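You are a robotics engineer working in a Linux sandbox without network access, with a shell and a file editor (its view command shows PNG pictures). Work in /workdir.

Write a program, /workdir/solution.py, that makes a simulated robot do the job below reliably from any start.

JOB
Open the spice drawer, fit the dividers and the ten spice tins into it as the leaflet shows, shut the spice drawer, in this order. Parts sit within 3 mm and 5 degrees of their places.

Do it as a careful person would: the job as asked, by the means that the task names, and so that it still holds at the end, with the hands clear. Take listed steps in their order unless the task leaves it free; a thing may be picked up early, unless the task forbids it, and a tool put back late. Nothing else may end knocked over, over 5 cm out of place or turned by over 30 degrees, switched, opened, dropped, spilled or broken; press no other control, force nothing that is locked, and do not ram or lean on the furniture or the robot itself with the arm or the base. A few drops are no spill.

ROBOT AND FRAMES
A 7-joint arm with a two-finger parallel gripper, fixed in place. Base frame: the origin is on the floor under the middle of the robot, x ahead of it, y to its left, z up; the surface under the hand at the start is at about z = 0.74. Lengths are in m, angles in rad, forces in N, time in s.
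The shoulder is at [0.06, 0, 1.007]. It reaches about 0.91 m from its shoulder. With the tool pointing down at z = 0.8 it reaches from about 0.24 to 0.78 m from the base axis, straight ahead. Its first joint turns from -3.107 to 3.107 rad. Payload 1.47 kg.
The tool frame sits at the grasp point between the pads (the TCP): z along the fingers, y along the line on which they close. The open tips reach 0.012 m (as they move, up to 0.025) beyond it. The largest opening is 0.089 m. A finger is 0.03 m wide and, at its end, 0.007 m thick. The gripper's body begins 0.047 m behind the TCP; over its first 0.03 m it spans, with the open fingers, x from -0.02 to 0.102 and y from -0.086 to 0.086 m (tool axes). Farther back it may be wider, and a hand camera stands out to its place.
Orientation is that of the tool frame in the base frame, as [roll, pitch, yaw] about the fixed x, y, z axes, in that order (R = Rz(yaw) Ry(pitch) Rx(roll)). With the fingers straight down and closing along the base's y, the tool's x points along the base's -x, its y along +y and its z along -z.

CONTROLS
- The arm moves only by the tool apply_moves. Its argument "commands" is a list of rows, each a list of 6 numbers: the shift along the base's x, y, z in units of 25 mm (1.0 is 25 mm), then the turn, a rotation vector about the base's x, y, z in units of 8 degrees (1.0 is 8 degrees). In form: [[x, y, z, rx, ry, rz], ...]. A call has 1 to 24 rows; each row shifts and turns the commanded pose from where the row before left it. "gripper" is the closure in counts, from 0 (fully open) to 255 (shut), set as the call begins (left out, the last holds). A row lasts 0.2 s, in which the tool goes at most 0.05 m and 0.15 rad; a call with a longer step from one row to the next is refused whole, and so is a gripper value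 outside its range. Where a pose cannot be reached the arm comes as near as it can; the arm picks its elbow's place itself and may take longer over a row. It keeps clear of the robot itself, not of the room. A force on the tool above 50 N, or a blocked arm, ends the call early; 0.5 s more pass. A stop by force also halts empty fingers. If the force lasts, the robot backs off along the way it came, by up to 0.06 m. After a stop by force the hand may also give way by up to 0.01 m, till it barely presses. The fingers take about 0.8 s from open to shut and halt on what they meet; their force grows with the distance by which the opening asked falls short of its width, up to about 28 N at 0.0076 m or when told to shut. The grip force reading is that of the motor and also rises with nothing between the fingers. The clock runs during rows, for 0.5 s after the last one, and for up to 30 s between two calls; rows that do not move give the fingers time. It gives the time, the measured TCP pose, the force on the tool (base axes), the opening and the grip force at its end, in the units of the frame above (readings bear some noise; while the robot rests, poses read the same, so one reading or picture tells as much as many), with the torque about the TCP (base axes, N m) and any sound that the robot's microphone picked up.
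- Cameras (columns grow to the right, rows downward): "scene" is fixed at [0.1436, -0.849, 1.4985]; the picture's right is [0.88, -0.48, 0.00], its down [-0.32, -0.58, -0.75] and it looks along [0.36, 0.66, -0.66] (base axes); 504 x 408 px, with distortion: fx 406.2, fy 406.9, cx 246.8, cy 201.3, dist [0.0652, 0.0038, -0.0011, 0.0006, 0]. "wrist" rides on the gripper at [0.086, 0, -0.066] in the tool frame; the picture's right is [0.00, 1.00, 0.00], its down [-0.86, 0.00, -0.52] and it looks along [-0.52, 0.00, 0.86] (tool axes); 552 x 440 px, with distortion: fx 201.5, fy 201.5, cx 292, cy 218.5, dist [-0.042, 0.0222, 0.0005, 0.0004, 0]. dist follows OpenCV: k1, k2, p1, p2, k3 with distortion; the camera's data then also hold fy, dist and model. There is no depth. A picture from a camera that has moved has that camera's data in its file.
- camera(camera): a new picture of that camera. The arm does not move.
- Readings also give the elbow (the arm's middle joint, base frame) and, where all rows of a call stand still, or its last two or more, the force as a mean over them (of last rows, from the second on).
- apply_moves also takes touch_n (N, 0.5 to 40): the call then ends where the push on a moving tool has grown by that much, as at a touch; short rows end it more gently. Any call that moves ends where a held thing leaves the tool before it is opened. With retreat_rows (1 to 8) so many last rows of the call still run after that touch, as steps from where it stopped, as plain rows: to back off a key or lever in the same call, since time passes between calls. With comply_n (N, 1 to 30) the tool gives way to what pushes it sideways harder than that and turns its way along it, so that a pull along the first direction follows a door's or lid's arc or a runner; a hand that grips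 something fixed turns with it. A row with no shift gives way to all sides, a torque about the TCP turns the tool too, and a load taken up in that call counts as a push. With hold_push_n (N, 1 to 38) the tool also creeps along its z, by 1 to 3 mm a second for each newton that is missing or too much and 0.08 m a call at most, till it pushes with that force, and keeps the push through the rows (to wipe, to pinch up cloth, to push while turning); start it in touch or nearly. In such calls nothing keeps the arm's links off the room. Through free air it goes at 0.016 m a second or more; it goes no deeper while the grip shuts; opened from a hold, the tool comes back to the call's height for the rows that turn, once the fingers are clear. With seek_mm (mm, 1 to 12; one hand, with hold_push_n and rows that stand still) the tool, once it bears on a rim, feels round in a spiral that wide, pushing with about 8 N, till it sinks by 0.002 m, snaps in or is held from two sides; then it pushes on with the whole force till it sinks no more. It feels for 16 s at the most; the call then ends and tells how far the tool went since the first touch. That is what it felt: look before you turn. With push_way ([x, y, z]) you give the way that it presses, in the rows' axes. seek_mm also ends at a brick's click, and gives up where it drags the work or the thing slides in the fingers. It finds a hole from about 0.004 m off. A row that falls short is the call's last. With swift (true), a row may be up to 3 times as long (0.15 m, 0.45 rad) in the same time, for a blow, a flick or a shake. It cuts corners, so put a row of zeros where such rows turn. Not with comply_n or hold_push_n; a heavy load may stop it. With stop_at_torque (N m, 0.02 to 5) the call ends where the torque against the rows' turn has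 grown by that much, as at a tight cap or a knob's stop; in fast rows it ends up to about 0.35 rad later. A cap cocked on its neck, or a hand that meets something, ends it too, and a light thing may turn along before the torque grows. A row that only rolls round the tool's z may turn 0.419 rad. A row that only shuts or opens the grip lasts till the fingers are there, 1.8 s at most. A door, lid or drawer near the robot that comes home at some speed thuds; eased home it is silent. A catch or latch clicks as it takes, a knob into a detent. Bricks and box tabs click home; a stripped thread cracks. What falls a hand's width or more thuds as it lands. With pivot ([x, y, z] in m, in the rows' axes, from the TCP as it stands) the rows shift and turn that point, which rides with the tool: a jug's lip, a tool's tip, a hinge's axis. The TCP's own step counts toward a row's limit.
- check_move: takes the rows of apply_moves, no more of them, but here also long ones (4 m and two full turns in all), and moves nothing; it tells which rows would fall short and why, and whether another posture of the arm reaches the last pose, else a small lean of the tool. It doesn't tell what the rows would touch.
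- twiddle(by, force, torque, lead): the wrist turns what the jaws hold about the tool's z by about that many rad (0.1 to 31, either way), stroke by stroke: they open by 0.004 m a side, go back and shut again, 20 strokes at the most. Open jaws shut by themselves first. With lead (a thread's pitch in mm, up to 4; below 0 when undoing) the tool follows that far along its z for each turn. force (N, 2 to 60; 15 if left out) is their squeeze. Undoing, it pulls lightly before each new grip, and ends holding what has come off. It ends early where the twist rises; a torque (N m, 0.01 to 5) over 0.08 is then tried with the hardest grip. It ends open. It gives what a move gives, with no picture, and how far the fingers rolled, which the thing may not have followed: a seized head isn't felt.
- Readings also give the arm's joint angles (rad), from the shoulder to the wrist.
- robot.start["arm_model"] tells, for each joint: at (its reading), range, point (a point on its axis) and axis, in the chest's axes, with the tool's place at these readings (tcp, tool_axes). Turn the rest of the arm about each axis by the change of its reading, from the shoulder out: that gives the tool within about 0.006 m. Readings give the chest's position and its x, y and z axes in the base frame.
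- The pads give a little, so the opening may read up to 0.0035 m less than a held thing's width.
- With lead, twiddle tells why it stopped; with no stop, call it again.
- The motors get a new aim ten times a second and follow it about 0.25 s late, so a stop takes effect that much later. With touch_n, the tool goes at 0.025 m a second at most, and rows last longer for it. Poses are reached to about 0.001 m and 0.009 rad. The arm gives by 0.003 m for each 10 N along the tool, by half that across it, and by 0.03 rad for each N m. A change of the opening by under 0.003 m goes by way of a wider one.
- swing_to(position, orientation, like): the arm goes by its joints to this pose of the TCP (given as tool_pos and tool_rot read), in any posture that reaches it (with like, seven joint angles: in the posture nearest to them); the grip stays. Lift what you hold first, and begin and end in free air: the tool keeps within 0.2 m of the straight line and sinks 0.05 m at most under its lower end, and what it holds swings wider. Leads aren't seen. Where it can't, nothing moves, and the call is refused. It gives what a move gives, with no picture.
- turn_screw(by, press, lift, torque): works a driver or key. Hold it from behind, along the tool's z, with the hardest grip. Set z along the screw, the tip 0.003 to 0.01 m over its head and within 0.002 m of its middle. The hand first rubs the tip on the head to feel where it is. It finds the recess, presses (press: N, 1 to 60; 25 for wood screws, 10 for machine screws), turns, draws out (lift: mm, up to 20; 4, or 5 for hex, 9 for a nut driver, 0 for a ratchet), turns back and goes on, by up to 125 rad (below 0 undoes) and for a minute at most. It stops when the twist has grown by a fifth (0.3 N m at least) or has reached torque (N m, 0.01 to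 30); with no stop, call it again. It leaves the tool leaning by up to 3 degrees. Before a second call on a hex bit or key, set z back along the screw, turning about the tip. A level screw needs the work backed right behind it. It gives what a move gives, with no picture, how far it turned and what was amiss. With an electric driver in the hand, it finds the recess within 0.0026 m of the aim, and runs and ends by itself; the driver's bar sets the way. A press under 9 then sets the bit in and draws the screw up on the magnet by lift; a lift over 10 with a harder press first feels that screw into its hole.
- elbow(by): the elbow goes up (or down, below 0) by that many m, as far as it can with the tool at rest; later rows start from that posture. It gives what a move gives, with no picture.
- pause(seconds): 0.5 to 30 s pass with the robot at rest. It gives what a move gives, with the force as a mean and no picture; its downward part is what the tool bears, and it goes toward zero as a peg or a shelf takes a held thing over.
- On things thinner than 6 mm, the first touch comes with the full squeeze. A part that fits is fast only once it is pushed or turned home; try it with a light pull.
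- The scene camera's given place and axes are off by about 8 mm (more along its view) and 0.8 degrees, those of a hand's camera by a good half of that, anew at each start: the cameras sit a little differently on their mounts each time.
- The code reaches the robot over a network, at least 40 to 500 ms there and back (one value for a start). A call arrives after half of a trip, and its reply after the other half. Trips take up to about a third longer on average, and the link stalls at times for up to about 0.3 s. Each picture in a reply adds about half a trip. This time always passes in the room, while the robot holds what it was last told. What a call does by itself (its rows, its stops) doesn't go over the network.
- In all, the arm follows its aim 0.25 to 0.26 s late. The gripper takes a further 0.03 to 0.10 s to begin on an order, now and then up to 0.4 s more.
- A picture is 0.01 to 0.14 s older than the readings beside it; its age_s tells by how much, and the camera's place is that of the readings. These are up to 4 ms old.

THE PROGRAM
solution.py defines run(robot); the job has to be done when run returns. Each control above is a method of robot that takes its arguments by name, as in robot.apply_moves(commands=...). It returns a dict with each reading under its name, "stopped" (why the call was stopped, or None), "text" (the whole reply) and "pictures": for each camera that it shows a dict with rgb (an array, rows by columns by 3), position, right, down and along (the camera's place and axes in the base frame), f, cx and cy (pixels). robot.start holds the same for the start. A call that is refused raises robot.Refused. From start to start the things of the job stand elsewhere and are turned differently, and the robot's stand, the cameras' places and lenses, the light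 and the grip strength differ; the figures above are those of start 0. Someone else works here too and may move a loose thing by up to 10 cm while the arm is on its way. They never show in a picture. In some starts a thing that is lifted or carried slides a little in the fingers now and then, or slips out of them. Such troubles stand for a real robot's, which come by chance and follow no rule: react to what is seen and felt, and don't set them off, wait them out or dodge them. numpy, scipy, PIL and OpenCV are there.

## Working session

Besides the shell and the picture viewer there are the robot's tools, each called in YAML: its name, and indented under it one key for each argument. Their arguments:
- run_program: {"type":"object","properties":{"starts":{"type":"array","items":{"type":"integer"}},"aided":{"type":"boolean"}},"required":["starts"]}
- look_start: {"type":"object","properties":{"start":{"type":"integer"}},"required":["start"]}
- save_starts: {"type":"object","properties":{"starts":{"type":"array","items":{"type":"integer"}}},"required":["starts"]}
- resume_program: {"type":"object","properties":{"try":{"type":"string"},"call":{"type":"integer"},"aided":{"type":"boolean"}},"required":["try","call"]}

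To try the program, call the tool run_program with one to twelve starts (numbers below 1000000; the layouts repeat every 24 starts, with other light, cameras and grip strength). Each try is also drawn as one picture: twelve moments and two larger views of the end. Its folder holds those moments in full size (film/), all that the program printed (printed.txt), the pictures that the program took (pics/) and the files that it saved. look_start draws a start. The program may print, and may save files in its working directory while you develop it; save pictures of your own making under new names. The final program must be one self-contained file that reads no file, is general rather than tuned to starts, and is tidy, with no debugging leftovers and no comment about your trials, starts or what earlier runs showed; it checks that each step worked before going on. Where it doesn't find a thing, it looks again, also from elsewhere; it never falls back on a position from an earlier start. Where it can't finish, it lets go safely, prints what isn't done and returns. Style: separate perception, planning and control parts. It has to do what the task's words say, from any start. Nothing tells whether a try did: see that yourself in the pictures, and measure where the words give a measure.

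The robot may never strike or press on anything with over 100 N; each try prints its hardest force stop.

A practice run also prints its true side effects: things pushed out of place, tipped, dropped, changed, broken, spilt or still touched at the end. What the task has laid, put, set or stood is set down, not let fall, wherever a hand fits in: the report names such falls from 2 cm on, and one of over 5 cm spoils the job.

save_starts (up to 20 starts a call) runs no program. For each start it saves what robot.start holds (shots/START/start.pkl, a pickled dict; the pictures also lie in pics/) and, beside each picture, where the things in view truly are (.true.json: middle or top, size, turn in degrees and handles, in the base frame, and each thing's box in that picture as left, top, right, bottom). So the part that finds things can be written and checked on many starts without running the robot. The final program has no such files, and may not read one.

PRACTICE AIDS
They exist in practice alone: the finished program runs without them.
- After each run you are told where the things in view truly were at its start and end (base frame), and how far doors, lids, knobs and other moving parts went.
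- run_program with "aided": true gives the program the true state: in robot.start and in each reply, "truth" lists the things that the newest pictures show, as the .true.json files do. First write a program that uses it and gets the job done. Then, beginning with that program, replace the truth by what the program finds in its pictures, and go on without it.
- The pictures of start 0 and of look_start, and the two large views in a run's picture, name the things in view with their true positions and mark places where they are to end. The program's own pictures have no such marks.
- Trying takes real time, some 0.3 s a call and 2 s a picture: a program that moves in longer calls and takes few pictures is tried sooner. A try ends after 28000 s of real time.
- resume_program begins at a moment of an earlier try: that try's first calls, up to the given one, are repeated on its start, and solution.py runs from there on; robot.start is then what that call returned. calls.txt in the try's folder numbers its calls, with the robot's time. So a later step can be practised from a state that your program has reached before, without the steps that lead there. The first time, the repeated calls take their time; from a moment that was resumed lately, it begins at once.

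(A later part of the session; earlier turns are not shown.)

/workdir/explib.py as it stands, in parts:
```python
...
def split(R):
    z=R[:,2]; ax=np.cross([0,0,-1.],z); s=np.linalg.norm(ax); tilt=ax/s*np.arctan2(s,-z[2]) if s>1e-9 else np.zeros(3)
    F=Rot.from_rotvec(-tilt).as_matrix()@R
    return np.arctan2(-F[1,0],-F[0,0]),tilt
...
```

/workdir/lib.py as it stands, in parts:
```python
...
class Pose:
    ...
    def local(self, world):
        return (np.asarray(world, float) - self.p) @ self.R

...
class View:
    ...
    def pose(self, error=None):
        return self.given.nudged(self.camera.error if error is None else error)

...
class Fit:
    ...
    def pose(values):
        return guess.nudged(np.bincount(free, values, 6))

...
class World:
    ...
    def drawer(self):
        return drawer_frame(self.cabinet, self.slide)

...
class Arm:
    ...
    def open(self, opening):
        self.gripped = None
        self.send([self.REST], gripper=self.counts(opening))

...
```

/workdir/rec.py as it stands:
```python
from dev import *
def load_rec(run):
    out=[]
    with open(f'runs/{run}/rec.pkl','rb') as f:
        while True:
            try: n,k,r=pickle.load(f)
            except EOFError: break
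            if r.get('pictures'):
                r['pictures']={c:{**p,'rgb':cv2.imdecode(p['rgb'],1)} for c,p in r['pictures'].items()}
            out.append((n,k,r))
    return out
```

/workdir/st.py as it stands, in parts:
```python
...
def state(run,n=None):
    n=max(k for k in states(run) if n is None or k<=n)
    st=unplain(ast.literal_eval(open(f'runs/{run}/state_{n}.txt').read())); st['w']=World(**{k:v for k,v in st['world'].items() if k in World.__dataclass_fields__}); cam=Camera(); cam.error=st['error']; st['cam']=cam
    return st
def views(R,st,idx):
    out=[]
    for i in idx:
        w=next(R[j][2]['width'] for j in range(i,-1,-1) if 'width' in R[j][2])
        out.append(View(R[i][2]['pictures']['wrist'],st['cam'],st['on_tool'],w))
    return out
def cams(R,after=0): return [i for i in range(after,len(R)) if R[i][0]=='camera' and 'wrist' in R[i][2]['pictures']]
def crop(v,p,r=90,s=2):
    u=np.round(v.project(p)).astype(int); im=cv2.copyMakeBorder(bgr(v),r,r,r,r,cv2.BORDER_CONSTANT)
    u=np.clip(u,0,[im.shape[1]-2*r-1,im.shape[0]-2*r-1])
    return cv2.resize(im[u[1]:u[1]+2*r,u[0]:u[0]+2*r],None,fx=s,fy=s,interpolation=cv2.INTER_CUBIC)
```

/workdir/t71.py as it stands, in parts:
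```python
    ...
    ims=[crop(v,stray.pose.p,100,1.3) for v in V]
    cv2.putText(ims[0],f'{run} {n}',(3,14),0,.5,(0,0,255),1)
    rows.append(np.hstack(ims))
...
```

run_program:
  starts: [0,4,6,8,9,13,15,18,20,23,2,16]
  aided: true

```text
start 0: the program ran to its end; ended at 1070 s after 370 calls; force stops 0; side effects: none; picture: runs/015_start0/film.png
truly, at the start (base frame, m): spice drawer middle [0.698, -0.07, 0.781], slid to 0.0 (shut 0.0, open 0.175); long divider middle [0.519, 0.369, 0.768], turned -26.0 degrees; short divider middle [0.501, 0.331, 0.768], turned -26.0 degrees; short divider middle [0.483, 0.293, 0.768], turned -26.0 degrees; short divider middle [0.465, 0.255, 0.768], turned -26.0 degrees; short divider middle [0.447, 0.217, 0.768], turned -26.0 degrees; paprika tin middle [0.439, -0.053, 0.77], turned 43.0 degrees; basil tin middle [0.497, -0.48, 0.77], turned -6.0 degrees; salt tin middle [0.568, -0.375, 0.77], turned -175.0 degrees; sumac tin middle [0.816, -0.407, 0.77], turned -45.0 degrees; curry tin middle [0.472, -0.166, 0.77], turned 40.0 degrees; poppy seed tin middle [0.444, -0.343, 0.77], turned -164.0 degrees; turmeric tin middle [0.663, -0.535, 0.77], turned 93.0 degrees; pepper tin middle [0.447, -0.267, 0.77], turned -113.0 degrees; mint tin middle [0.411, -0.54, 0.77], turned -148.0 degrees; cinnamon tin middle [0.672, -0.372, 0.77], turned 156.0 degrees
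truly, at the end (base frame, m): spice drawer middle [0.527, -0.07, 0.781], slid to 0.1713 (shut 0.0, open 0.175); long divider middle [0.56, -0.07, 0.782], turned 90.0 degrees; short divider middle [0.492, 0.316, 0.763], turned -25.0 degrees; short divider middle [0.483, 0.293, 0.768], turned -25.0 degrees; short divider middle [0.559, 0.026, 0.782], turned 0.0 degrees; short divider middle [0.434, 0.164, 0.743], turned -13.0 degrees; paprika tin middle [0.387, 0.101, 0.77], turned 68.0 degrees; basil tin middle [0.497, -0.48, 0.77], turned -6.0 degrees; salt tin middle [0.568, -0.375, 0.77], turned -175.0 degrees; sumac tin middle [0.427, -0.43, 0.77], turned -21.0 degrees; curry tin middle [0.519, -0.31, 0.77], turned 28.0 degrees; poppy seed tin middle [0.444, -0.343, 0.77], turned -164.0 degrees; turmeric tin middle [0.496, -0.402, 0.77], turned -5.0 degrees; pepper tin middle [0.417, -0.272, 0.77], turned -108.0 degrees; mint tin middle [0.411, -0.54, 0.77], turned -148.0 degrees; cinnamon tin middle [0.637, -0.349, 0.77], turned -151.0 degrees
truly, parts that move: spice drawer slides from 0 (shut) to 175 (open) mm: 0 at the start, 0 to 175 on the way, 171.3 at the end
Done: look over the table
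Done: clear the drawer's way
Done: open the drawer
FAILED (2,) dev time limit
Stopped, as dev time limit. Not done: fit the dividers; fit the tins; shut the drawer; put the rack back
calls 370

start 4: the program ran to its end; ended at 1219 s after 410 calls; force stops 0; side effects: none; picture: runs/015_start4/film.png
truly, at the start (base frame, m): spice drawer middle [0.648, 0.08, 0.781], slid to 0.0 (shut 0.0, open 0.175); long divider middle [0.504, 0.445, 0.768], turned -14.0 degrees; short divider middle [0.494, 0.404, 0.768], turned -14.0 degrees; short divider middle [0.484, 0.363, 0.768], turned -14.0 degrees; short divider middle [0.474, 0.322, 0.768], turned -14.0 degrees; short divider middle [0.464, 0.282, 0.768], turned -14.0 degrees; paprika tin middle [0.507, 0.055, 0.77], turned -153.0 degrees; basil tin middle [0.582, -0.431, 0.77], turned -122.0 degrees; salt tin middle [0.438, 0.162, 0.77], turned -159.0 degrees; sumac tin middle [0.407, -0.266, 0.77], turned -25.0 degrees; curry tin middle [0.501, -0.371, 0.77], turned -171.0 degrees; poppy seed tin middle [0.581, -0.354, 0.77], turned 178.0 degrees; turmeric tin middle [0.351, 0.041, 0.77], turned 177.0 degrees; pepper tin middle [0.573, -0.142, 0.77], turned 81.0 degrees; mint tin middle [0.66, -0.299, 0.77], turned 97.0 degrees; cinnamon tin middle [0.443, -0.178, 0.77], turned 75.0 degrees
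truly, at the end (base frame, m): spice drawer middle [0.475, 0.08, 0.781], slid to 0.1731 (shut 0.0, open 0.175); long divider middle [0.508, 0.08, 0.782], turned 90.0 degrees; short divider middle [0.507, 0.176, 0.782], turned 0.0 degrees; short divider middle [0.467, 0.377, 0.763], turned -14.0 degrees; short divider middle [0.46, 0.354, 0.768], turned -14.0 degrees; short divider middle [0.507, 0.112, 0.782], turned 0.0 degrees; paprika tin middle [0.517, -0.188, 0.77], turned -167.0 degrees; basil tin middle [0.582, -0.431, 0.77], turned -122.0 degrees; salt tin middle [0.346, 0.262, 0.77], turned -140.0 degrees; sumac tin middle [0.407, -0.266, 0.77], turned -25.0 degrees; curry tin middle [0.501, -0.371, 0.77], turned -171.0 degrees; poppy seed tin middle [0.581, -0.354, 0.77], turned 178.0 degrees; turmeric tin middle [0.367, -0.131, 0.77], turned 147.0 degrees; pepper tin middle [0.573, -0.142, 0.77], turned 81.0 degrees; mint tin middle [0.66, -0.299, 0.77], turned 97.0 degrees; cinnamon tin middle [0.443, -0.178, 0.77], turned 75.0 degrees
truly, parts that move: spice drawer slides from 0 (shut) to 175 (open) mm: 0 at the start, 0 to 175 on the way, 173.1 at the end
Done: look over the table
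Done: clear the drawer's way
Done: open the drawer
FAILED (3,) dev time limit
Stopped, as dev time limit. Not done: fit the dividers; fit the tins; shut the drawer; put the rack back
calls 410

start 6: the program ran to its end; ended at 2303 s after 1036 calls; force stops 1, the hardest at 50 N; side effects: none; picture: runs/015_start6/film.png
truly, at the start (base frame, m): spice drawer middle [0.402, 0.515, 0.781], slid to 0.0 (shut 0.0, open 0.175); long divider middle [-0.019, 0.75, 0.768], turned 60.0 degrees; short divider middle [0.018, 0.729, 0.768], turned 60.0 degrees; short divider middle [0.054, 0.708, 0.768], turned 60.0 degrees; short divider middle [0.09, 0.686, 0.768], turned 60.0 degrees; short divider middle [0.126, 0.665, 0.768], turned 60.0 degrees; paprika tin middle [0.56, 0.056, 0.77], turned -133.0 degrees; basil tin middle [0.591, 0.239, 0.77], turned 83.0 degrees; salt tin middle [0.459, 0.297, 0.77], turned -134.0 degrees; sumac tin middle [0.235, 0.331, 0.77], turned -101.0 degrees; curry tin middle [0.691, 0.275, 0.77], turned 34.0 degrees; poppy seed tin middle [0.73, 0.121, 0.77], turned 108.0 degrees; turmeric tin middle [0.51, 0.164, 0.77], turned -8.0 degrees; pepper tin middle [0.394, 0.146, 0.77], turned 58.0 degrees; mint tin middle [0.609, -0.04, 0.77], turned -96.0 degrees; cinnamon tin middle [0.254, 0.461, 0.77], turned 108.0 degrees
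truly, at the end (base frame, m): spice drawer middle [0.278, 0.391, 0.781], slid to 0.175 (shut 0.0, open 0.175); long divider middle [0.302, 0.415, 0.782], turned -45.0 degrees; short divider middle [0.233, 0.482, 0.782], turned -135.0 degrees; short divider middle [0.278, 0.437, 0.782], turned 45.0 degrees; short divider middle [0.324, 0.392, 0.782], turned 45.0 degrees; short divider middle [0.47, 0.41, 0.874], turned -45.0 degrees; paprika tin middle [0.56, 0.056, 0.77], turned -133.0 degrees; basil tin middle [0.591, 0.239, 0.77], turned 83.0 degrees; salt tin middle [0.494, 0.266, 0.77], turned -139.0 degrees; curry tin middle [0.691, 0.275, 0.77], turned 34.0 degrees; poppy seed tin middle [0.73, 0.121, 0.77], turned 108.0 degrees; turmeric tin middle [0.51, 0.164, 0.77], turned -8.0 degrees; pepper tin middle [0.394, 0.146, 0.77], turned 58.0 degrees; mint tin middle [0.609, -0.04, 0.77], turned -96.0 degrees; cinnamon tin middle [0.104, 0.557, 0.77], turned 127.0 degrees
truly, parts that move: spice drawer slides from 0 (shut) to 175 (open) mm: 0 at the start, 0 to 175 on the way, 175 at the end
Done: look over the table
Done: clear the drawer's way
Done: open the drawer
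FAILED (4,) a divider could not be fitted
Stopped, as a divider could not be fitted. Not done: fit the dividers; fit the tins; shut the drawer; put the rack back
calls 1036

start 8: the program ran to its end; ended at 2407 s after 1038 calls; force stops 0; side effects: none; picture: runs/015_start8/film.png
truly, at the start (base frame, m): spice drawer middle [0.698, -0.02, 0.781], slid to 0.0 (shut 0.0, open 0.175); long divider middle [0.526, 0.296, 0.768], turned -1.0 degrees; short divider middle [0.526, 0.254, 0.768], turned -1.0 degrees; short divider middle [0.526, 0.212, 0.768], turned -1.0 degrees; short divider middle [0.525, 0.17, 0.768], turned -1.0 degrees; short divider middle [0.525, 0.128, 0.768], turned -1.0 degrees; paprika tin middle [0.692, -0.465, 0.77], turned 115.0 degrees; basil tin middle [0.411, -0.476, 0.77], turned 26.0 degrees; salt tin middle [0.573, -0.526, 0.77], turned -103.0 degrees; sumac tin middle [0.628, -0.295, 0.77], turned 72.0 degrees; curry tin middle [0.558, -0.038, 0.77], turned -56.0 degrees; poppy seed tin middle [0.585, -0.414, 0.77], turned 102.0 degrees; turmeric tin middle [0.541, -0.209, 0.77], turned -34.0 degrees; pepper tin middle [0.428, -0.161, 0.77], turned 107.0 degrees; mint tin middle [0.543, -0.295, 0.77], turned -71.0 degrees; cinnamon tin middle [0.452, -0.243, 0.77], turned -88.0 degrees
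truly, at the end (base frame, m): spice drawer middle [0.538, -0.02, 0.781], slid to 0.1602 (shut 0.0, open 0.175); long divider middle [0.571, -0.02, 0.782], turned 90.0 degrees; short divider middle [0.573, 0.012, 0.805], turned 179.0 degrees; short divider middle [0.571, 0.076, 0.782], turned 0.0 degrees; short divider middle [0.545, 0.249, 0.768], turned 0.0 degrees; short divider middle [0.545, 0.209, 0.768], turned 0.0 degrees; paprika tin middle [0.527, -0.37, 0.77], turned 135.0 degrees; basil tin middle [0.411, -0.476, 0.77], turned 26.0 degrees; salt tin middle [0.527, -0.48, 0.77], turned -103.0 degrees; sumac tin middle [0.628, -0.295, 0.77], turned 72.0 degrees; curry tin middle [0.417, 0.17, 0.77], turned -27.0 degrees; poppy seed tin middle [0.585, -0.414, 0.77], turned 102.0 degrees; turmeric tin middle [0.467, -0.321, 0.77], turned -33.0 degrees; pepper tin middle [0.387, -0.192, 0.77], turned 101.0 degrees; mint tin middle [0.543, -0.295, 0.77], turned -71.0 degrees; cinnamon tin middle [0.452, -0.243, 0.77], turned -88.0 degrees
truly, parts that move: spice drawer slides from 0 (shut) to 175 (open) mm: 0 at the start, 0 to 175 on the way, 160.2 at the end
Done: look over the table
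Done: clear the drawer's way
Done: open the drawer
FAILED (2,) dev time limit
Stopped, as dev time limit. Not done: fit the dividers; fit the tins; shut the drawer; put the rack back
calls 1038

start 9: the program ran to its end; ended at 2418 s after 1187 calls; force stops 0; side effects: none; picture: runs/015_start9/film.png
truly, at the start (base frame, m): spice drawer middle [0.331, 0.585, 0.781], slid to 0.0 (shut 0.0, open 0.175); long divider middle [-0.013, 0.733, 0.768], turned 34.0 degrees; short divider middle [0.011, 0.698, 0.768], turned 34.0 degrees; short divider middle [0.035, 0.663, 0.768], turned 34.0 degrees; short divider middle [0.058, 0.629, 0.768], turned 34.0 degrees; short divider middle [0.082, 0.594, 0.768], turned 34.0 degrees; paprika tin middle [0.562, 0.401, 0.77], turned 24.0 degrees; basil tin middle [0.255, 0.292, 0.77], turned 65.0 degrees; salt tin middle [0.513, 0.281, 0.77], turned -161.0 degrees; sumac tin middle [0.432, 0.246, 0.77], turned -140.0 degrees; curry tin middle [0.674, 0.256, 0.77], turned 128.0 degrees; poppy seed tin middle [0.659, 0.149, 0.77], turned -45.0 degrees; turmeric tin middle [0.197, 0.352, 0.77], turned 168.0 degrees; pepper tin middle [0.456, 0.117, 0.77], turned 138.0 degrees; mint tin middle [0.523, 0.045, 0.77], turned 89.0 degrees; cinnamon tin middle [0.186, 0.541, 0.77], turned -16.0 degrees
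truly, at the end (base frame, m): spice drawer middle [0.207, 0.462, 0.781], slid to 0.175 (shut 0.0, open 0.175); long divider middle [0.23, 0.486, 0.782], turned -45.0 degrees; short divider middle [0.413, 0.465, 0.874], turned 135.0 degrees; short divider middle [0.007, 0.705, 0.768], turned 46.0 degrees; short divider middle [0.037, 0.676, 0.768], turned 46.0 degrees; short divider middle [0.068, 0.646, 0.768], turned 46.0 degrees; paprika tin middle [0.562, 0.401, 0.77], turned 24.0 degrees; basil tin middle [0.353, 0.266, 0.77], turned 47.0 degrees; salt tin middle [0.513, 0.281, 0.77], turned -161.0 degrees; sumac tin middle [0.432, 0.246, 0.77], turned -140.0 degrees; curry tin middle [0.674, 0.256, 0.77], turned 128.0 degrees; poppy seed tin middle [0.659, 0.149, 0.77], turned -45.0 degrees; turmeric tin middle [0.281, 0.253, 0.77], turned 148.0 degrees; pepper tin middle [0.456, 0.117, 0.77], turned 138.0 degrees; mint tin middle [0.523, 0.045, 0.77], turned 89.0 degrees; cinnamon tin middle [-0.001, 0.522, 0.77], turned 18.0 degrees
truly, parts that move: spice drawer slides from 0 (shut) to 175 (open) mm: 0 at the start, 0 to 175 on the way, 175 at the end
Done: look over the table
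Done: clear the drawer's way
Done: open the drawer
FAILED (1,) a divider could not be fitted
Stopped, as a divider could not be fitted. Not done: fit the dividers; fit the tins; shut the drawer; put the rack back
calls 1187

start 13: the program ran to its end; ended at 986 s after 412 calls; force stops 0; side effects: none; picture: runs/015_start13/film.png
truly, at the start (base frame, m): spice drawer middle [0.598, 0.13, 0.781], slid to 0.0 (shut 0.0, open 0.175); long divider middle [0.456, 0.521, 0.768], turned -3.0 degrees; short divider middle [0.454, 0.479, 0.768], turned -3.0 degrees; short divider middle [0.452, 0.437, 0.768], turned -3.0 degrees; short divider middle [0.451, 0.396, 0.768], turned -3.0 degrees; short divider middle [0.449, 0.354, 0.768], turned -3.0 degrees; paprika tin middle [0.32, -0.045, 0.77], turned -49.0 degrees; basil tin middle [0.475, -0.059, 0.77], turned 167.0 degrees; salt tin middle [0.286, -0.132, 0.77], turned 57.0 degrees; sumac tin middle [0.465, 0.178, 0.77], turned -160.0 degrees; curry tin middle [0.352, 0.229, 0.77], turned 170.0 degrees; poppy seed tin middle [0.554, -0.239, 0.77], turned -102.0 degrees; turmeric tin middle [0.351, -0.247, 0.77], turned -41.0 degrees; pepper tin middle [0.401, -0.465, 0.77], turned -111.0 degrees; mint tin middle [0.411, -0.381, 0.77], turned 166.0 degrees; cinnamon tin middle [0.374, 0.152, 0.77], turned 85.0 degrees
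truly, at the end (base frame, m): spice drawer middle [0.428, 0.13, 0.781], slid to 0.1697 (shut 0.0, open 0.175); long divider middle [0.461, 0.13, 0.782], turned -90.0 degrees; short divider middle [0.461, 0.226, 0.782], turned -180.0 degrees; short divider middle [0.461, 0.162, 0.782], turned 180.0 degrees; short divider middle [0.461, 0.098, 0.782], turned -180.0 degrees; short divider middle [0.461, 0.035, 0.782], turned 0.0 degrees; paprika tin middle [0.32, -0.045, 0.77], turned -49.0 degrees; basil tin middle [0.478, -0.111, 0.77], turned 160.0 degrees; salt tin middle [0.286, -0.132, 0.77], turned 57.0 degrees; sumac tin middle [0.565, 0.391, 0.77], turned -48.0 degrees; curry tin middle [0.336, 0.361, 0.77], turned -176.0 degrees; poppy seed tin middle [0.554, -0.239, 0.77], turned -102.0 degrees; turmeric tin middle [0.351, -0.247, 0.77], turned -41.0 degrees; pepper tin middle [0.401, -0.465, 0.77], turned -111.0 degrees; mint tin middle [0.411, -0.381, 0.77], turned 166.0 degrees; cinnamon tin middle [0.287, 0.3, 0.77], turned 82.0 degrees
truly, parts that move: spice drawer slides from 0 (shut) to 175 (open) mm: 0 at the start, 0 to 172.5 on the way, 169.7 at the end
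Done: look over the table
Done: clear the drawer's way
Done: open the drawer
Done: fit the dividers
Done: fit the tins
Done: shut the drawer
Done: put the rack back
calls 412

start 15: the program ran to its end; ended at 3088 s after 1514 calls; force stops 0; side effects: none; picture: runs/015_start15/film.png
truly, at the start (base frame, m): spice drawer middle [0.648, -0.02, 0.781], slid to 0.0 (shut 0.0, open 0.175); long divider middle [0.502, 0.395, 0.768], turned -13.0 degrees; short divider middle [0.493, 0.354, 0.768], turned -13.0 degrees; short divider middle [0.483, 0.313, 0.768], turned -13.0 degrees; short divider middle [0.473, 0.272, 0.768], turned -13.0 degrees; short divider middle [0.464, 0.231, 0.768], turned -13.0 degrees; paprika tin middle [0.459, -0.353, 0.77], turned -104.0 degrees; basil tin middle [0.497, -0.004, 0.77], turned -7.0 degrees; salt tin middle [0.506, -0.182, 0.77], turned 117.0 degrees; sumac tin middle [0.387, -0.065, 0.77], turned 84.0 degrees; curry tin middle [0.728, -0.266, 0.77], turned 169.0 degrees; poppy seed tin middle [0.572, -0.287, 0.77], turned -72.0 degrees; turmeric tin middle [0.651, -0.361, 0.77], turned -51.0 degrees; pepper tin middle [0.582, -0.555, 0.77], turned 128.0 degrees; mint tin middle [0.545, -0.418, 0.77], turned -76.0 degrees; cinnamon tin middle [0.364, -0.219, 0.77], turned -155.0 degrees
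truly, at the end (base frame, m): 
truly, parts that move: spice drawer slides from 0 (shut) to 175 (open) mm: 0 at the start, 0 to 175 on the way, 175 at the end
Done: look over the table
Done: clear the drawer's way
Done: open the drawer
FAILED (2,) a divider could not be fitted
Stopped, as a divider could not be fitted. Not done: fit the dividers; fit the tins; shut the drawer; put the rack back
calls 1514

start 18: the program ran to its end; ended at 1116 s after 445 calls; force stops 2, the hardest at 59 N; side effects: none; picture: runs/015_start18/film.png
truly, at the start (base frame, m): spice drawer middle [0.648, -0.02, 0.781], slid to 0.0 (shut 0.0, open 0.175); long divider middle [0.496, 0.351, 0.768], turned -9.0 degrees; short divider middle [0.49, 0.31, 0.768], turned -9.0 degrees; short divider middle [0.483, 0.268, 0.768], turned -9.0 degrees; short divider middle [0.477, 0.227, 0.768], turned -9.0 degrees; short divider middle [0.47, 0.185, 0.768], turned -9.0 degrees; paprika tin middle [0.352, -0.461, 0.77], turned 4.0 degrees; basil tin middle [0.502, -0.213, 0.77], turned -101.0 degrees; salt tin middle [0.409, 0.095, 0.77], turned -123.0 degrees; sumac tin middle [0.37, -0.264, 0.77], turned -151.0 degrees; curry tin middle [0.483, 0.018, 0.77], turned -179.0 degrees; poppy seed tin middle [0.711, -0.339, 0.77], turned 150.0 degrees; turmeric tin middle [0.617, -0.504, 0.77], turned 151.0 degrees; pepper tin middle [0.463, -0.511, 0.77], turned 4.0 degrees; mint tin middle [0.511, -0.411, 0.77], turned -163.0 degrees; cinnamon tin middle [0.607, -0.392, 0.77], turned 34.0 degrees
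truly, at the end (base frame, m): spice drawer middle [0.482, -0.02, 0.781], slid to 0.1657 (shut 0.0, open 0.175); long divider middle [0.622, 0.001, 0.874], turned 90.0 degrees; short divider middle [0.474, 0.342, 0.768], turned -9.0 degrees; short divider middle [0.468, 0.301, 0.768], turned -9.0 degrees; short divider middle [0.461, 0.26, 0.768], turned -9.0 degrees; short divider middle [0.455, 0.218, 0.768], turned -9.0 degrees; paprika tin middle [0.352, -0.461, 0.77], turned 4.0 degrees; basil tin middle [0.506, -0.259, 0.77], turned -91.0 degrees; salt tin middle [0.357, 0.171, 0.77], turned -108.0 degrees; sumac tin middle [0.37, -0.264, 0.77], turned -151.0 degrees; curry tin middle [0.575, 0.243, 0.77], turned -142.0 degrees; poppy seed tin middle [0.656, -0.311, 0.77], turned 119.0 degrees; turmeric tin middle [0.534, -0.481, 0.77], turned 140.0 degrees; pepper tin middle [0.463, -0.511, 0.77], turned 4.0 degrees; mint tin middle [0.511, -0.411, 0.77], turned -163.0 degrees; cinnamon tin middle [0.607, -0.392, 0.77], turned 34.0 degrees
truly, parts that move: spice drawer slides from 0 (shut) to 175 (open) mm: 0 at the start, 0 to 175 on the way, 165.7 at the end
Done: look over the table
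Done: clear the drawer's way
Done: open the drawer
FAILED (0,) a divider could not be fitted
Stopped, as a divider could not be fitted. Not done: fit the dividers; fit the tins; shut the drawer; put the rack back
calls 445

start 20: the program ran to its end; ended at 2616 s after 1275 calls; force stops 0; side effects: none; picture: runs/015_start20/film.png
truly, at the start (base frame, m): spice drawer middle [0.648, 0.03, 0.781], slid to 0.0 (shut 0.0, open 0.175); long divider middle [0.501, 0.354, 0.768], turned 4.0 degrees; short divider middle [0.504, 0.312, 0.768], turned 4.0 degrees; short divider middle [0.507, 0.27, 0.768], turned 4.0 degrees; short divider middle [0.51, 0.228, 0.768], turned 4.0 degrees; short divider middle [0.513, 0.186, 0.768], turned 4.0 degrees; paprika tin middle [0.534, -0.4, 0.77], turned 83.0 degrees; basil tin middle [0.45, -0.078, 0.77], turned -138.0 degrees; salt tin middle [0.353, -0.206, 0.77], turned -37.0 degrees; sumac tin middle [0.556, -0.249, 0.77], turned 40.0 degrees; curry tin middle [0.525, -0.52, 0.77], turned -147.0 degrees; poppy seed tin middle [0.396, -0.43, 0.77], turned -10.0 degrees; turmeric tin middle [0.446, -0.264, 0.77], turned 68.0 degrees; pepper tin middle [0.362, -0.01, 0.77], turned -67.0 degrees; mint tin middle [0.791, -0.283, 0.77], turned 178.0 degrees; cinnamon tin middle [0.565, -0.159, 0.77], turned 123.0 degrees
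truly, at the end (base frame, m): spice drawer middle [0.473, 0.03, 0.781], slid to 0.175 (shut 0.0, open 0.175); long divider middle [0.506, 0.031, 0.782], turned -90.0 degrees; short divider middle [0.621, 0.0, 0.874], turned 90.0 degrees; short divider middle [0.522, 0.34, 0.768], turned 4.0 degrees; short divider middle [0.525, 0.297, 0.768], turned 4.0 degrees; short divider middle [0.527, 0.256, 0.768], turned 4.0 degrees; paprika tin middle [0.534, -0.4, 0.77], turned 83.0 degrees; basil tin middle [0.497, -0.21, 0.77], turned -152.0 degrees; salt tin middle [0.353, -0.206, 0.77], turned -37.0 degrees; sumac tin middle [0.556, -0.249, 0.77], turned 40.0 degrees; curry tin middle [0.525, -0.52, 0.77], turned -147.0 degrees; poppy seed tin middle [0.396, -0.43, 0.77], turned -10.0 degrees; turmeric tin middle [0.446, -0.264, 0.77], turned 68.0 degrees; pepper tin middle [0.337, 0.201, 0.77], turned -29.0 degrees; mint tin middle [0.657, -0.309, 0.77], turned 171.0 degrees; cinnamon tin middle [0.637, -0.229, 0.77], turned 51.0 degrees
truly, parts that move: spice drawer slides from 0 (shut) to 175 (open) mm: 0 at the start, 0 to 175 on the way, 175 at the end
Done: look over the table
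Done: clear the drawer's way
Done: open the drawer
FAILED (1,) a divider could not be fitted
Stopped, as a divider could not be fitted. Not done: fit the dividers; fit the tins; shut the drawer; put the rack back
calls 1275

start 23: the program ran to its end; ended at 1277 s after 566 calls; force stops 0; side effects: none; picture: runs/015_start23/film.png
truly, at the start (base frame, m): spice drawer middle [0.648, -0.07, 0.781], slid to 0.0 (shut 0.0, open 0.175); long divider middle [0.49, 0.321, 0.768], turned 4.0 degrees; short divider middle [0.493, 0.279, 0.768], turned 4.0 degrees; short divider middle [0.496, 0.238, 0.768], turned 4.0 degrees; short divider middle [0.499, 0.196, 0.768], turned 4.0 degrees; short divider middle [0.502, 0.154, 0.768], turned 4.0 degrees; paprika tin middle [0.559, -0.273, 0.77], turned 176.0 degrees; basil tin middle [0.395, -0.016, 0.77], turned 88.0 degrees; salt tin middle [0.575, -0.433, 0.77], turned -26.0 degrees; sumac tin middle [0.339, -0.466, 0.77], turned -165.0 degrees; curry tin middle [0.402, -0.548, 0.77], turned -132.0 degrees; poppy seed tin middle [0.428, -0.171, 0.77], turned -37.0 degrees; turmeric tin middle [0.577, -0.349, 0.77], turned 52.0 degrees; pepper tin middle [0.361, -0.347, 0.77], turned -12.0 degrees; mint tin middle [0.746, -0.442, 0.77], turned -86.0 degrees; cinnamon tin middle [0.454, -0.335, 0.77], turned -112.0 degrees
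truly, at the end (base frame, m): spice drawer middle [0.48, -0.07, 0.781], slid to 0.1677 (shut 0.0, open 0.175); long divider middle [0.513, -0.07, 0.782], turned 90.0 degrees; short divider middle [0.513, -0.038, 0.782], turned 0.0 degrees; short divider middle [0.513, 0.026, 0.782], turned 0.0 degrees; short divider middle [0.513, -0.102, 0.782], turned -180.0 degrees; short divider middle [0.513, -0.166, 0.782], turned -180.0 degrees; paprika tin middle [0.508, -0.389, 0.77], turned 141.0 degrees; basil tin middle [0.373, 0.108, 0.77], turned 121.0 degrees; salt tin middle [0.578, -0.431, 0.77], turned -39.0 degrees; sumac tin middle [0.339, -0.466, 0.77], turned -165.0 degrees; curry tin middle [0.402, -0.548, 0.77], turned -132.0 degrees; poppy seed tin middle [0.368, -0.26, 0.77], turned -51.0 degrees; turmeric tin middle [0.577, -0.349, 0.77], turned 52.0 degrees; pepper tin middle [0.361, -0.347, 0.77], turned -12.0 degrees; mint tin middle [0.646, -0.33, 0.77], turned -8.0 degrees; cinnamon tin middle [0.454, -0.335, 0.77], turned -112.0 degrees
truly, parts that move: spice drawer slides from 0 (shut) to 175 (open) mm: 0 at the start, 0 to 175 on the way, 167.7 at the end
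Done: look over the table
Done: clear the drawer's way
Done: open the drawer
Done: fit the dividers
Done: fit the tins
Done: shut the drawer
Done: put the rack back
calls 566

start 2: the program ran to its end; ended at 1569 s after 599 calls; force stops 0; side effects: none; picture: runs/015_start2/film.png
truly, at the start (base frame, m): spice drawer middle [0.698, 0.03, 0.781], slid to 0.0 (shut 0.0, open 0.175); long divider middle [0.549, 0.418, 0.768], turned 20.0 degrees; short divider middle [0.563, 0.378, 0.768], turned 20.0 degrees; short divider middle [0.578, 0.339, 0.768], turned 20.0 degrees; short divider middle [0.592, 0.3, 0.768], turned 20.0 degrees; short divider middle [0.607, 0.26, 0.768], turned 20.0 degrees; paprika tin middle [0.575, -0.072, 0.77], turned 61.0 degrees; basil tin middle [0.538, -0.384, 0.77], turned -70.0 degrees; salt tin middle [0.4, -0.015, 0.77], turned -95.0 degrees; sumac tin middle [0.458, -0.37, 0.77], turned -67.0 degrees; curry tin middle [0.505, -0.157, 0.77], turned -125.0 degrees; poppy seed tin middle [0.762, -0.211, 0.77], turned 111.0 degrees; turmeric tin middle [0.413, -0.152, 0.77], turned -44.0 degrees; pepper tin middle [0.609, -0.162, 0.77], turned 21.0 degrees; mint tin middle [0.501, -0.474, 0.77], turned -141.0 degrees; cinnamon tin middle [0.571, 0.086, 0.77], turned 172.0 degrees
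truly, at the end (base frame, m): spice drawer middle [0.523, 0.03, 0.781], slid to 0.175 (shut 0.0, open 0.175); long divider middle [0.556, 0.03, 0.782], turned 90.0 degrees; short divider middle [0.596, 0.379, 0.761], turned 20.0 degrees; short divider middle [0.589, 0.331, 0.761], turned 20.0 degrees; short divider middle [0.556, 0.126, 0.782], turned 0.0 degrees; short divider middle [0.556, 0.062, 0.782], turned 0.0 degrees; paprika tin middle [0.578, -0.279, 0.77], turned 1.0 degrees; basil tin middle [0.538, -0.384, 0.77], turned -70.0 degrees; salt tin middle [0.448, -0.221, 0.77], turned -122.0 degrees; sumac tin middle [0.458, -0.37, 0.77], turned -67.0 degrees; curry tin middle [0.527, -0.212, 0.77], turned -130.0 degrees; poppy seed tin middle [0.686, -0.229, 0.77], turned 123.0 degrees; turmeric tin middle [0.413, -0.152, 0.77], turned -44.0 degrees; pepper tin middle [0.608, -0.211, 0.77], turned -66.0 degrees; mint tin middle [0.501, -0.474, 0.77], turned -141.0 degrees; cinnamon tin middle [0.493, 0.26, 0.77], turned -73.0 degrees
truly, parts that move: spice drawer slides from 0 (shut) to 175 (open) mm: 0 at the start, 0 to 175 on the way, 175 at the end
Done: look over the table
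Done: clear the drawer's way
Done: open the drawer
FAILED (3,) dev time limit
Stopped, as dev time limit. Not done: fit the dividers; fit the tins; shut the drawer; put the rack back
calls 599

start 16: the program ran to its end; ended at 1241 s after 505 calls; force stops 0; side effects: none; picture: runs/015_start16/film.png
truly, at the start (base frame, m): spice drawer middle [0.698, 0.03, 0.781], slid to 0.0 (shut 0.0, open 0.175); long divider middle [0.542, 0.444, 0.768], turned 7.0 degrees; short divider middle [0.547, 0.402, 0.768], turned 7.0 degrees; short divider middle [0.552, 0.36, 0.768], turned 7.0 degrees; short divider middle [0.557, 0.319, 0.768], turned 7.0 degrees; short divider middle [0.562, 0.277, 0.768], turned 7.0 degrees; paprika tin middle [0.569, -0.06, 0.77], turned 93.0 degrees; basil tin middle [0.567, -0.31, 0.77], turned -159.0 degrees; salt tin middle [0.471, -0.078, 0.77], turned 113.0 degrees; sumac tin middle [0.62, -0.438, 0.77], turned -51.0 degrees; curry tin middle [0.411, 0.006, 0.77], turned 88.0 degrees; poppy seed tin middle [0.417, -0.159, 0.77], turned -162.0 degrees; turmeric tin middle [0.475, -0.37, 0.77], turned -55.0 degrees; pepper tin middle [0.648, -0.296, 0.77], turned -16.0 degrees; mint tin middle [0.829, -0.389, 0.77], turned -127.0 degrees; cinnamon tin middle [0.388, -0.347, 0.77], turned -63.0 degrees
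truly, at the end (base frame, m): spice drawer middle [0.524, 0.03, 0.781], slid to 0.1737 (shut 0.0, open 0.175); long divider middle [0.557, 0.03, 0.782], turned -90.0 degrees; short divider middle [0.557, 0.127, 0.782], turned -180.0 degrees; short divider middle [0.557, 0.062, 0.782], turned 180.0 degrees; short divider middle [0.557, -0.002, 0.782], turned -180.0 degrees; short divider middle [0.557, -0.066, 0.782], turned -180.0 degrees; paprika tin middle [0.569, -0.209, 0.77], turned 77.0 degrees; basil tin middle [0.567, -0.31, 0.77], turned -159.0 degrees; salt tin middle [0.476, -0.21, 0.77], turned 97.0 degrees; sumac tin middle [0.597, -0.408, 0.77], turned -50.0 degrees; curry tin middle [0.38, 0.191, 0.77], turned 130.0 degrees; poppy seed tin middle [0.417, -0.159, 0.77], turned -162.0 degrees; turmeric tin middle [0.475, -0.37, 0.77], turned -55.0 degrees; pepper tin middle [0.648, -0.296, 0.77], turned -16.0 degrees; mint tin middle [0.688, -0.23, 0.77], turned -38.0 degrees; cinnamon tin middle [0.388, -0.347, 0.77], turned -63.0 degrees
truly, parts that move: spice drawer slides from 0 (shut) to 175 (open) mm: 0 at the start, 0 to 175 on the way, 173.7 at the end
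Done: look over the table
Done: clear the drawer's way
Done: open the drawer
Done: fit the dividers
Done: fit the tins
Done: shut the drawer
Done: put the rack back
calls 505
```

```bash
cd /workdir && cat > dig.py <<'EOF'
import sys,re,os
keep=('DROP','locate_fallen','plan_grasp','plan_push','< grip_fallen','> turn_up','< turn_up','> stand_divider','< take_stray','< insert_divider','< press_home','FAILED','> fit_divider','< reach_in','> leave_slipped','> drag_rack','> take_racked','> fit_tin ')
for run in sys.argv[1:]:
    L=[l.strip() for l in open(f'runs/{run}/dev.txt') if any(k in l for k in keep)]
    print('=====',run,len(L))
    out=['']
    for l in L:
        l=re.sub(r'\s+',' ',l).replace('locate_fallen_divider','LFD').replace('locate_fallen_tin','LFT').replace('[ ','[')
        if l.startswith('> fit_divider'): out.append(l)
        elif l.startswith(('< insert_divider','< press_home','< reach_in','< turn_up','< grip_fallen','< take_stray','> leave_slipped','> take_racked')): out[-1]+=' |'+l.split()[1][:6]+('!' if 'False' in l else '')
        else:
            l=re.sub(r' z-row \[[^\]]*\]','',l) if 'LFD' in l else l
            out.append(re.sub(r' \([\d.]+s\)','',l)[:175])
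    a=int(os.environ.get('A',0)); print('\n'.join(out[a:a+int(os.environ.get('N',34))]))
EOF
N=14 python dig.py 015_start9 015_start20 015_start18 | cut -c1-190
```

```text
===== 015_start9 91

> drag_rack P[6.1 704.1 0. ]y46.5 #16
> fit_dividers #99
> fit_divider 0 #99 |take_r
DROP at [-38.7 669.2 925.5] after 7 |leave_
= LFD True P[21.1 671.9 767.6]y46.4 err[0.1 -0.1 0.6] true [(46.0, 156, [0.748, 0.787])]
= LFD True P[21.1 672.1 768.4]y46.3 err[0.1 0.1 1.4] true [(46.0, 156, [0.748, 0.787])]
= plan_grasp w6 o20 P[-39.3 593.1 794.4]y46.3 in part [-98.9 0. 28. ] lean [15.7 16.6 -0. ] cost 0.61 |reach_ |grip_f
> stand_divider P[97.5 -0. 27.2]y0.0 0.3130 #131 |take_s |insert |press_
> fit_divider 1 #156 |take_r
DROP at [21.7 639.8 893.8] after 6 |leave_
= LFD True P[6.3 653.9 781.3]y46.6 err[0.3 -0.1 1.3] true [(46.0, 0, [0.76, 0.8])]
= plan_grasp w6 o28 P[-27.7 618. 807. ]y46.6 in part [-49.4 -0. 25.7] lean [-0. -0. 0.] cost 0.25 |reach_ |grip_f
> stand_divider P[50.2 0. 26. ]y-0.0 0.1210 #179 |take_s |insert!
===== 015_start20 89

> drag_rack P[521.4 341. 0. ]y4.3 #16
> fit_dividers #97
> fit_divider 0 #97 |take_r
DROP at [510.9 260.2 916.2] after 8 |leave_
= LFD True P[556.3 287.1 765.8]y-173.0 err[0.3 0.1 -1.2] true [(7.0, 149, [0.748, 0.785])]
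= plan_grasp w6 o28 P[442.4 285.7 788.6]y7.0 in part [113.2 0. 26. ] lean [-28.6 -3.5 0. ] cost 0.58 |reach_ |grip_f
> stand_divider P[112.5 0. 26. ]y180.0 0.3130 #119 |take_s |insert |press_
> fit_divider 1 #150 |take_r
DROP at [487.6 380.1 893.8] after 3 |leave_
= LFD True P[509.6 381.3 770.4]y4.1 err[0.6 0.3 2.4] true [(4.0, 0, [0.748, 0.788])] |take_s |insert!
> stand_divider P[30.8 0.3 23.3]y-180.0 0.1210 #213 |take_s |insert!
> stand_divider P[30.6 -0. 23.1]y-180.0 0.1210 #261 |take_s |insert!
> stand_divider P[30.7 -0.4 23.2]y180.0 0.1210 #304 |take_s |insert!
===== 015_start18 69

> drag_rack P[467. 300.9 0. ]y-8.7 #16
> fit_dividers #103
> fit_divider 0 #103 |take_r
DROP at [485.7 283.1 908.8] after 6 |leave_
= LFD True P[486.3 319.8 767.2]y-2.6 err[-0.7 -1.2 -0.8] true [(-3.0, 180, [0.748, 0.788])]
= plan_grasp w6 o28 P[568.9 316. 792.9]y-2.6 in part [82.7 -0. 25.7] lean [0. -0. 0.] cost 0.41 |reach_ |grip_f
> stand_divider P[-83.6 0. 25.9]y0.0 0.3130 #125
= LFD True P[620.1 0.3 875.6]y90.3 err[-0.9 0.3 1.6] true [(-90.0, 180, [0.854, 0.894])]
= plan_grasp w6 o28 P[623.8 0.6 901. ]y-89.7 in part [0. -0. 25.7] lean [-0.7 8.4 0. ] cost 0.00 |reach_ |grip_f
> stand_divider P[0.6 0. 25.6]y-180.0 0.3130 #157
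= LFD True P[619.6 1.7 874.9]y89.9 err[-1.4 0.7 0.9] true [(-90.0, 180, [0.854, 0.894])]
= plan_grasp w6 o20 P[623.6 1.5 900.3]y89.9 in part [-0. 0. 25.7] lean [0.4 8.8 -0. ] cost 0.00 |reach_ |grip_f |leave_
= LFD True P[615.6 1.6 878.4]y-90.2 err[-0.4 0.6 4.4] true [(-90.0, 180, [0.854, 0.894])]
```

```bash
cd /workdir && grep -n "def locate_fallen_divider" -B95 -A45 src/b_see.py
```

```text
524-        rough, score = search_bare_rack(view, plane, yaws, white, solids)
525-        return fit_pose([view], rough, rack_outline, spread, reaches, solids)[0], score
526-
527-    def outline(eye):
528-        slots = [(rack_slot(Pose.upright(0, 0), slot).p, length) for slot, length in filled.items()]
529-        parts = [(divider_outline(length, eye - at), at) for at, length in slots]
530-        return np.vstack([points + at for (points, _), at in parts]), np.vstack([tangents for (_, tangents), _ in parts])
531-
532-    rough, score = search_rack(view, plane, filled, yaws, white, solids)
533-    return fit_pose([wood_view(view, white)], rough, outline, spread, reaches, solids)[0], score
534-
535-
536-# ======================================================================================
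537-# Perception: parts that have fallen, and may lie any way
538-# ======================================================================================
539-
540-class Silhouette:
541-    """A picture's votes, from -1 to 1, on whether each pixel shows a part that is not accounted for."""
542-
543-    def __init__(self, view, likeness, background, lookalikes):
544-        self.view, self.eye, self.rays = view, view.eye, view.rays()
545-        behind, alike = (reduce(np.minimum, (solid.depth(self.eye, self.rays) for solid in solids)) for solids in (background, lookalikes))
546-        self.free = np.minimum(behind, alike)
547-        explained = ndimage.binary_dilation(((alike < behind) | np.isinf(behind)).reshape(likeness.shape), iterations=3)
548-        self.votes = (np.minimum(2 * likeness - 1, ~explained) * view.usable).ravel()
549-
550-    def votes_at(self, points):
551-        pixels = self.view.pixel_numbers(points)
552-        return self.votes[pixels] * (np.linalg.norm(points - self.eye, axis=1) < self.free[pixels])
553-
554-    def cropped(self, solid, pixels):
555-        """Only the pixels that look at this solid, and no more than so many."""
556-        kept = np.flatnonzero((solid.depth(self.eye, self.rays) < np.inf) & (self.votes != 0))
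557-        kept, part = np.random.default_rng(0).permutation(kept)[:pixels], copy(self)
558-        part.rays, part.free, part.votes = self.rays[kept], self.free[kept], self.votes[kept]
559-        return part
560-
561-    def votes_for(self, solid):
562-        return self.votes[solid.depth(self.eye, self.rays) < self.free]
563-
564-
565-def visual_hull(silhouettes, near):
566-    """The points round a place that no picture votes against, and that two or more vote for."""
567-    floor = Plane(Pose.upright(*near[:2], TABLE_Z), (-0.3, 0.3), (-0.3, 0.3), 0.003).points.reshape(-1, 3)
568-    layers = []
569-    for height in np.arange(0.002, 0.17, 0.004):
570-        votes = np.array([silhouette.votes_at(floor + height * Z) for silhouette in silhouettes])
571-        layers.append(floor[(votes.min(0) > -0.35) & (votes.sum(0) > 1.5)] + height * Z)
572-    return np.vstack(layers)
573-
574-
575-def main_line(points, half_length, radius):
576-    """A frame whose x runs through the rod-shaped space of this size that holds most of the points."""
577-    pairs = points[np.random.default_rng(0).integers(len(points), size=(300, 2))]
578-    best = np.zeros(len(points), bool)
579-    for start, end in pairs:
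580-        offsets = points - (start + end) / 2
581-        along = offsets @ unit(end - start)
582-        inside = (np.abs(along) < 1.2 * half_length) & ((offsets ** 2).sum(1) - along ** 2 < radius ** 2)
583-        best = inside if inside.sum() > best.sum() else best
584-    middle = points[best].mean(0)
585-    axis = np.linalg.svd(points[best] - middle, full_matrices=False)[2][0]
586-    aside = unit(np.cross(Z, axis))
587-    return Pose(middle, np.column_stack([axis, aside, np.cross(axis, aside)]))
588-
589-
590-def climb(score, pose, steps, scales):
591-    """Shift and turn a pose by ever smaller steps while its score rises; gives the score and the pose."""
592-    best = score(pose)
593-    for scale in scales:
594-        before = -np.inf
595-        while best > before:
596-            before = best
597-            for step in np.vstack([steps, -steps]) * scale:
598-                best, pose = max((best, pose), (score(pose.nudged(step)), pose.nudged(step)), key=lambda pair: pair[0])
599-    return best, pose
600-
601-
602-def votes_near(silhouettes, solid_at, region, pixels):
603-    """A function that gives the votes for a solid at any pose within a region."""
604-    crops = [silhouette.cropped(region, pixels) for silhouette in silhouettes]
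605-    return lambda pose: np.concatenate([crop.votes_for(solid_at(pose)) for crop in crops])
606-
607-
608-def levelled(pose, axes):
609-    """The pose turned till the steepest of these of its axes stands vertical, if that takes only a little."""
610-    swing = min((turn_onto(s * pose.R[:, k], Z) for k in axes for s in (1, -1)), key=np.linalg.norm)
611-    return Pose(pose.p, turn(swing) @ pose.R) if np.linalg.norm(swing) < 0.13 else pose
612-
613-
614-def notch_points(length):
615-    spots, level = ([(k - 1.5) * GUIDE_PITCH for k in range(4)], 1) if length == LONG else ([0.0], -1)
616-    return np.array([(spot + x, 0, level * z) for spot in spots for x in (-0.0015, 0, 0.0015) for z in np.arange(0.004, 0.019, 0.002)])
617-
618-
619:def locate_fallen_divider(views, near, length, white, backdrop):
620-    """The pose of a divider that lies somewhere near a point, or None, and whether that is more than a glimpse."""
621-    silhouettes = [Silhouette(view, woodiness(cv2.GaussianBlur(view.rgb, (0, 0), 0.6), white), *backdrop) for view in views]
622-    hull = visual_hull(silhouettes, near)
623-    if len(hull) < 30:
624-        return None, False
625-    rough = main_line(hull, length / 2, HIGH * 0.6)
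626-    votes = votes_near(silhouettes, partial(divider_solid, length=length), Box(rough, (0.8 * length, HIGH, HIGH)), 9000)
627-    steps = np.diag([1, 1, 1, 2 / HIGH, 2 / length, 2 / length])
628-    _, pose = max((climb(lambda pose: votes(pose).sum(), rough.nudged((0, 0, 0, roll, 0, 0)), steps, (0.008, 0.004, 0.002, 0.001, 0.0005))
629-                   for roll in np.radians(np.arange(0, 180, 30))), key=lambda pair: pair[0])
630-    if votes(pose).sum() < 0.45 * max(len(votes(pose)), 300):
631-        return rough, False
632-    score, level = climb(lambda pose: votes(pose).sum(), levelled(pose, (1, 2)), steps[:3], (0.001, 0.0005))
633-    pose = level if score > 0.96 * votes(pose).sum() else pose
634-    return min((pose, pose.nudged((0, 0, 0, np.pi, 0, 0))), key=lambda way: np.mean(
635-        [silhouette.votes_at(way.world(notch_points(length))) for silhouette in silhouettes]) - 0.6 * way.R[2, 2]), True
636-
637-
638-def tin_likeness(colours, name):
639-    """From 0 to 1, how much each relative colour looks like a tin's, in light or in shade."""
640-    def hue(colour):
641-        return np.log((colour[..., ::2] + 0.02) / (colour[..., 1:2] + 0.02))
642-
643-    colours, own = np.maximum(colours, 0.01), np.array(TIN_COLOURS[name])
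644-    size, light = np.linalg.norm(hue(own)), colours.mean(-1) / own.mean()
645-    depth = np.clip(hue(colours) @ hue(own) / size, np.maximum(0.65 * size / np.maximum(light, 1) ** 1.5, 0.08), 1.3 * size)
646-    miss = np.linalg.norm(hue(colours) - depth[..., None] * hue(own) / size, axis=-1) / (0.02 / colours.mean(-1) + 0.17 * depth)
647-    return np.clip(2.5 - 2 * miss, 0, 1) * np.clip(7 - light / 0.3, 0, 1) * np.clip(light / 0.2 - 1, 0, 1)
648-
649-
650-def lid_evidence(views, pose, name, white, solids):
651-    """How clearly the seam and the colour of the end that z points to mark it as the lid."""
652-    seams, ends = [0.0], []
653-    for view in views:
654-        eye, rim = pose.local(view.eye), circle(TIN_RADIUS - 0.0003)[0]
655-        rings = pose.world(rim + (TIN_HEIGHT / 2 - LID_HEIGHT + np.arange(-7, 8) * 0.0005)[:, None, None] * Z)
656-        shown = (unit(eye - rim) * unit(rim)).sum(1) * view.sees(rings[7], solids) > 0.45
657-        if shown.sum() > 3:
658-            light = np.median(np.log(view.colours(rings[:, shown]).mean(-1).clip(5)), 1)
659-            seams.append((light[4:-4] - np.maximum(light[:-8], light[8:])).max())
660-        end = pose.world(disc(0.75 * TIN_RADIUS) + TIN_HEIGHT / 2 * Z)
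661-        if unit(eye - TIN_HEIGHT / 2 * Z)[2] > 0.25:
662-            ends += list(tin_likeness(view.colours(end) / white, name)[view.sees(end, solids)] - 0.4)
663-    return 5 * max(seams) + sum(ends) / (len(ends) + 20)
664-
```

```bash
cd /workdir && cat > t74.py <<'EOF'
from st import *
cases=[(a,int(b)) for a,b in (x.split(':') for x in sys.argv[1:])]
rows=[]; cache={}
for run,n in cases:
    if run not in cache: cache={run:load_rec(run)}
    R=cache[run]; s=state(run,n); w=s['w']; stray=w.strays[-1]
    idx=[i for i in cams(R) if i<=n][-3:]
    V=views(R,s,idx)
    ims=[crop(v,stray.pose.p,130,2) for v in V]
    cv2.putText(ims[0],f'{run} {n}',(3,14),0,.5,(0,0,255),1)
    rows.append(np.hstack(ims))
    print(run,n,s['n'],stray.length,w.drawer.local(stray.pose.p)*1e3,'rack',w.rack.local(stray.pose.p)*1e3,stray.pose.R[2],w.racked,len(w.strays))
cv2.imwrite('v74.png',np.vstack(rows))
EOF
for r in 9 20 18; do grep "> grip_fallen" runs/015_start$r/dev.txt | head -2; done
```

```text
        > grip_fallen . . #124
        > grip_fallen . . #173
        > grip_fallen . . #114
        > grip_fallen . . #120
        > grip_fallen . . #151
```

```bash
cd /workdir && python t74.py 015_start9:124 015_start20:114 015_start18:151
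```

```text
015_start9 124 124 0.313 [110.01 280.48 768.39] rack [-12.82 -31.79 768.39] [-0.    0.39  0.92] {0: 0.121, 1: 0.121, 2: 0.121, 3: 0.121} 1
015_start20 114 114 0.313 [176.1  256.92 765.83] rack [ 31.45 -54.74 765.83] [0.   0.48 0.88] {0: 0.121, 1: 0.121, 2: 0.121, 3: 0.121} 1
015_start18 151 151 0.313 [237.96  20.06 875.6 ] rack [ 198.36 -272.97  875.6 ] [-0.01  0.15  0.99] {0: 0.121, 1: 0.121, 2: 0.121, 3: 0.121} 1
```

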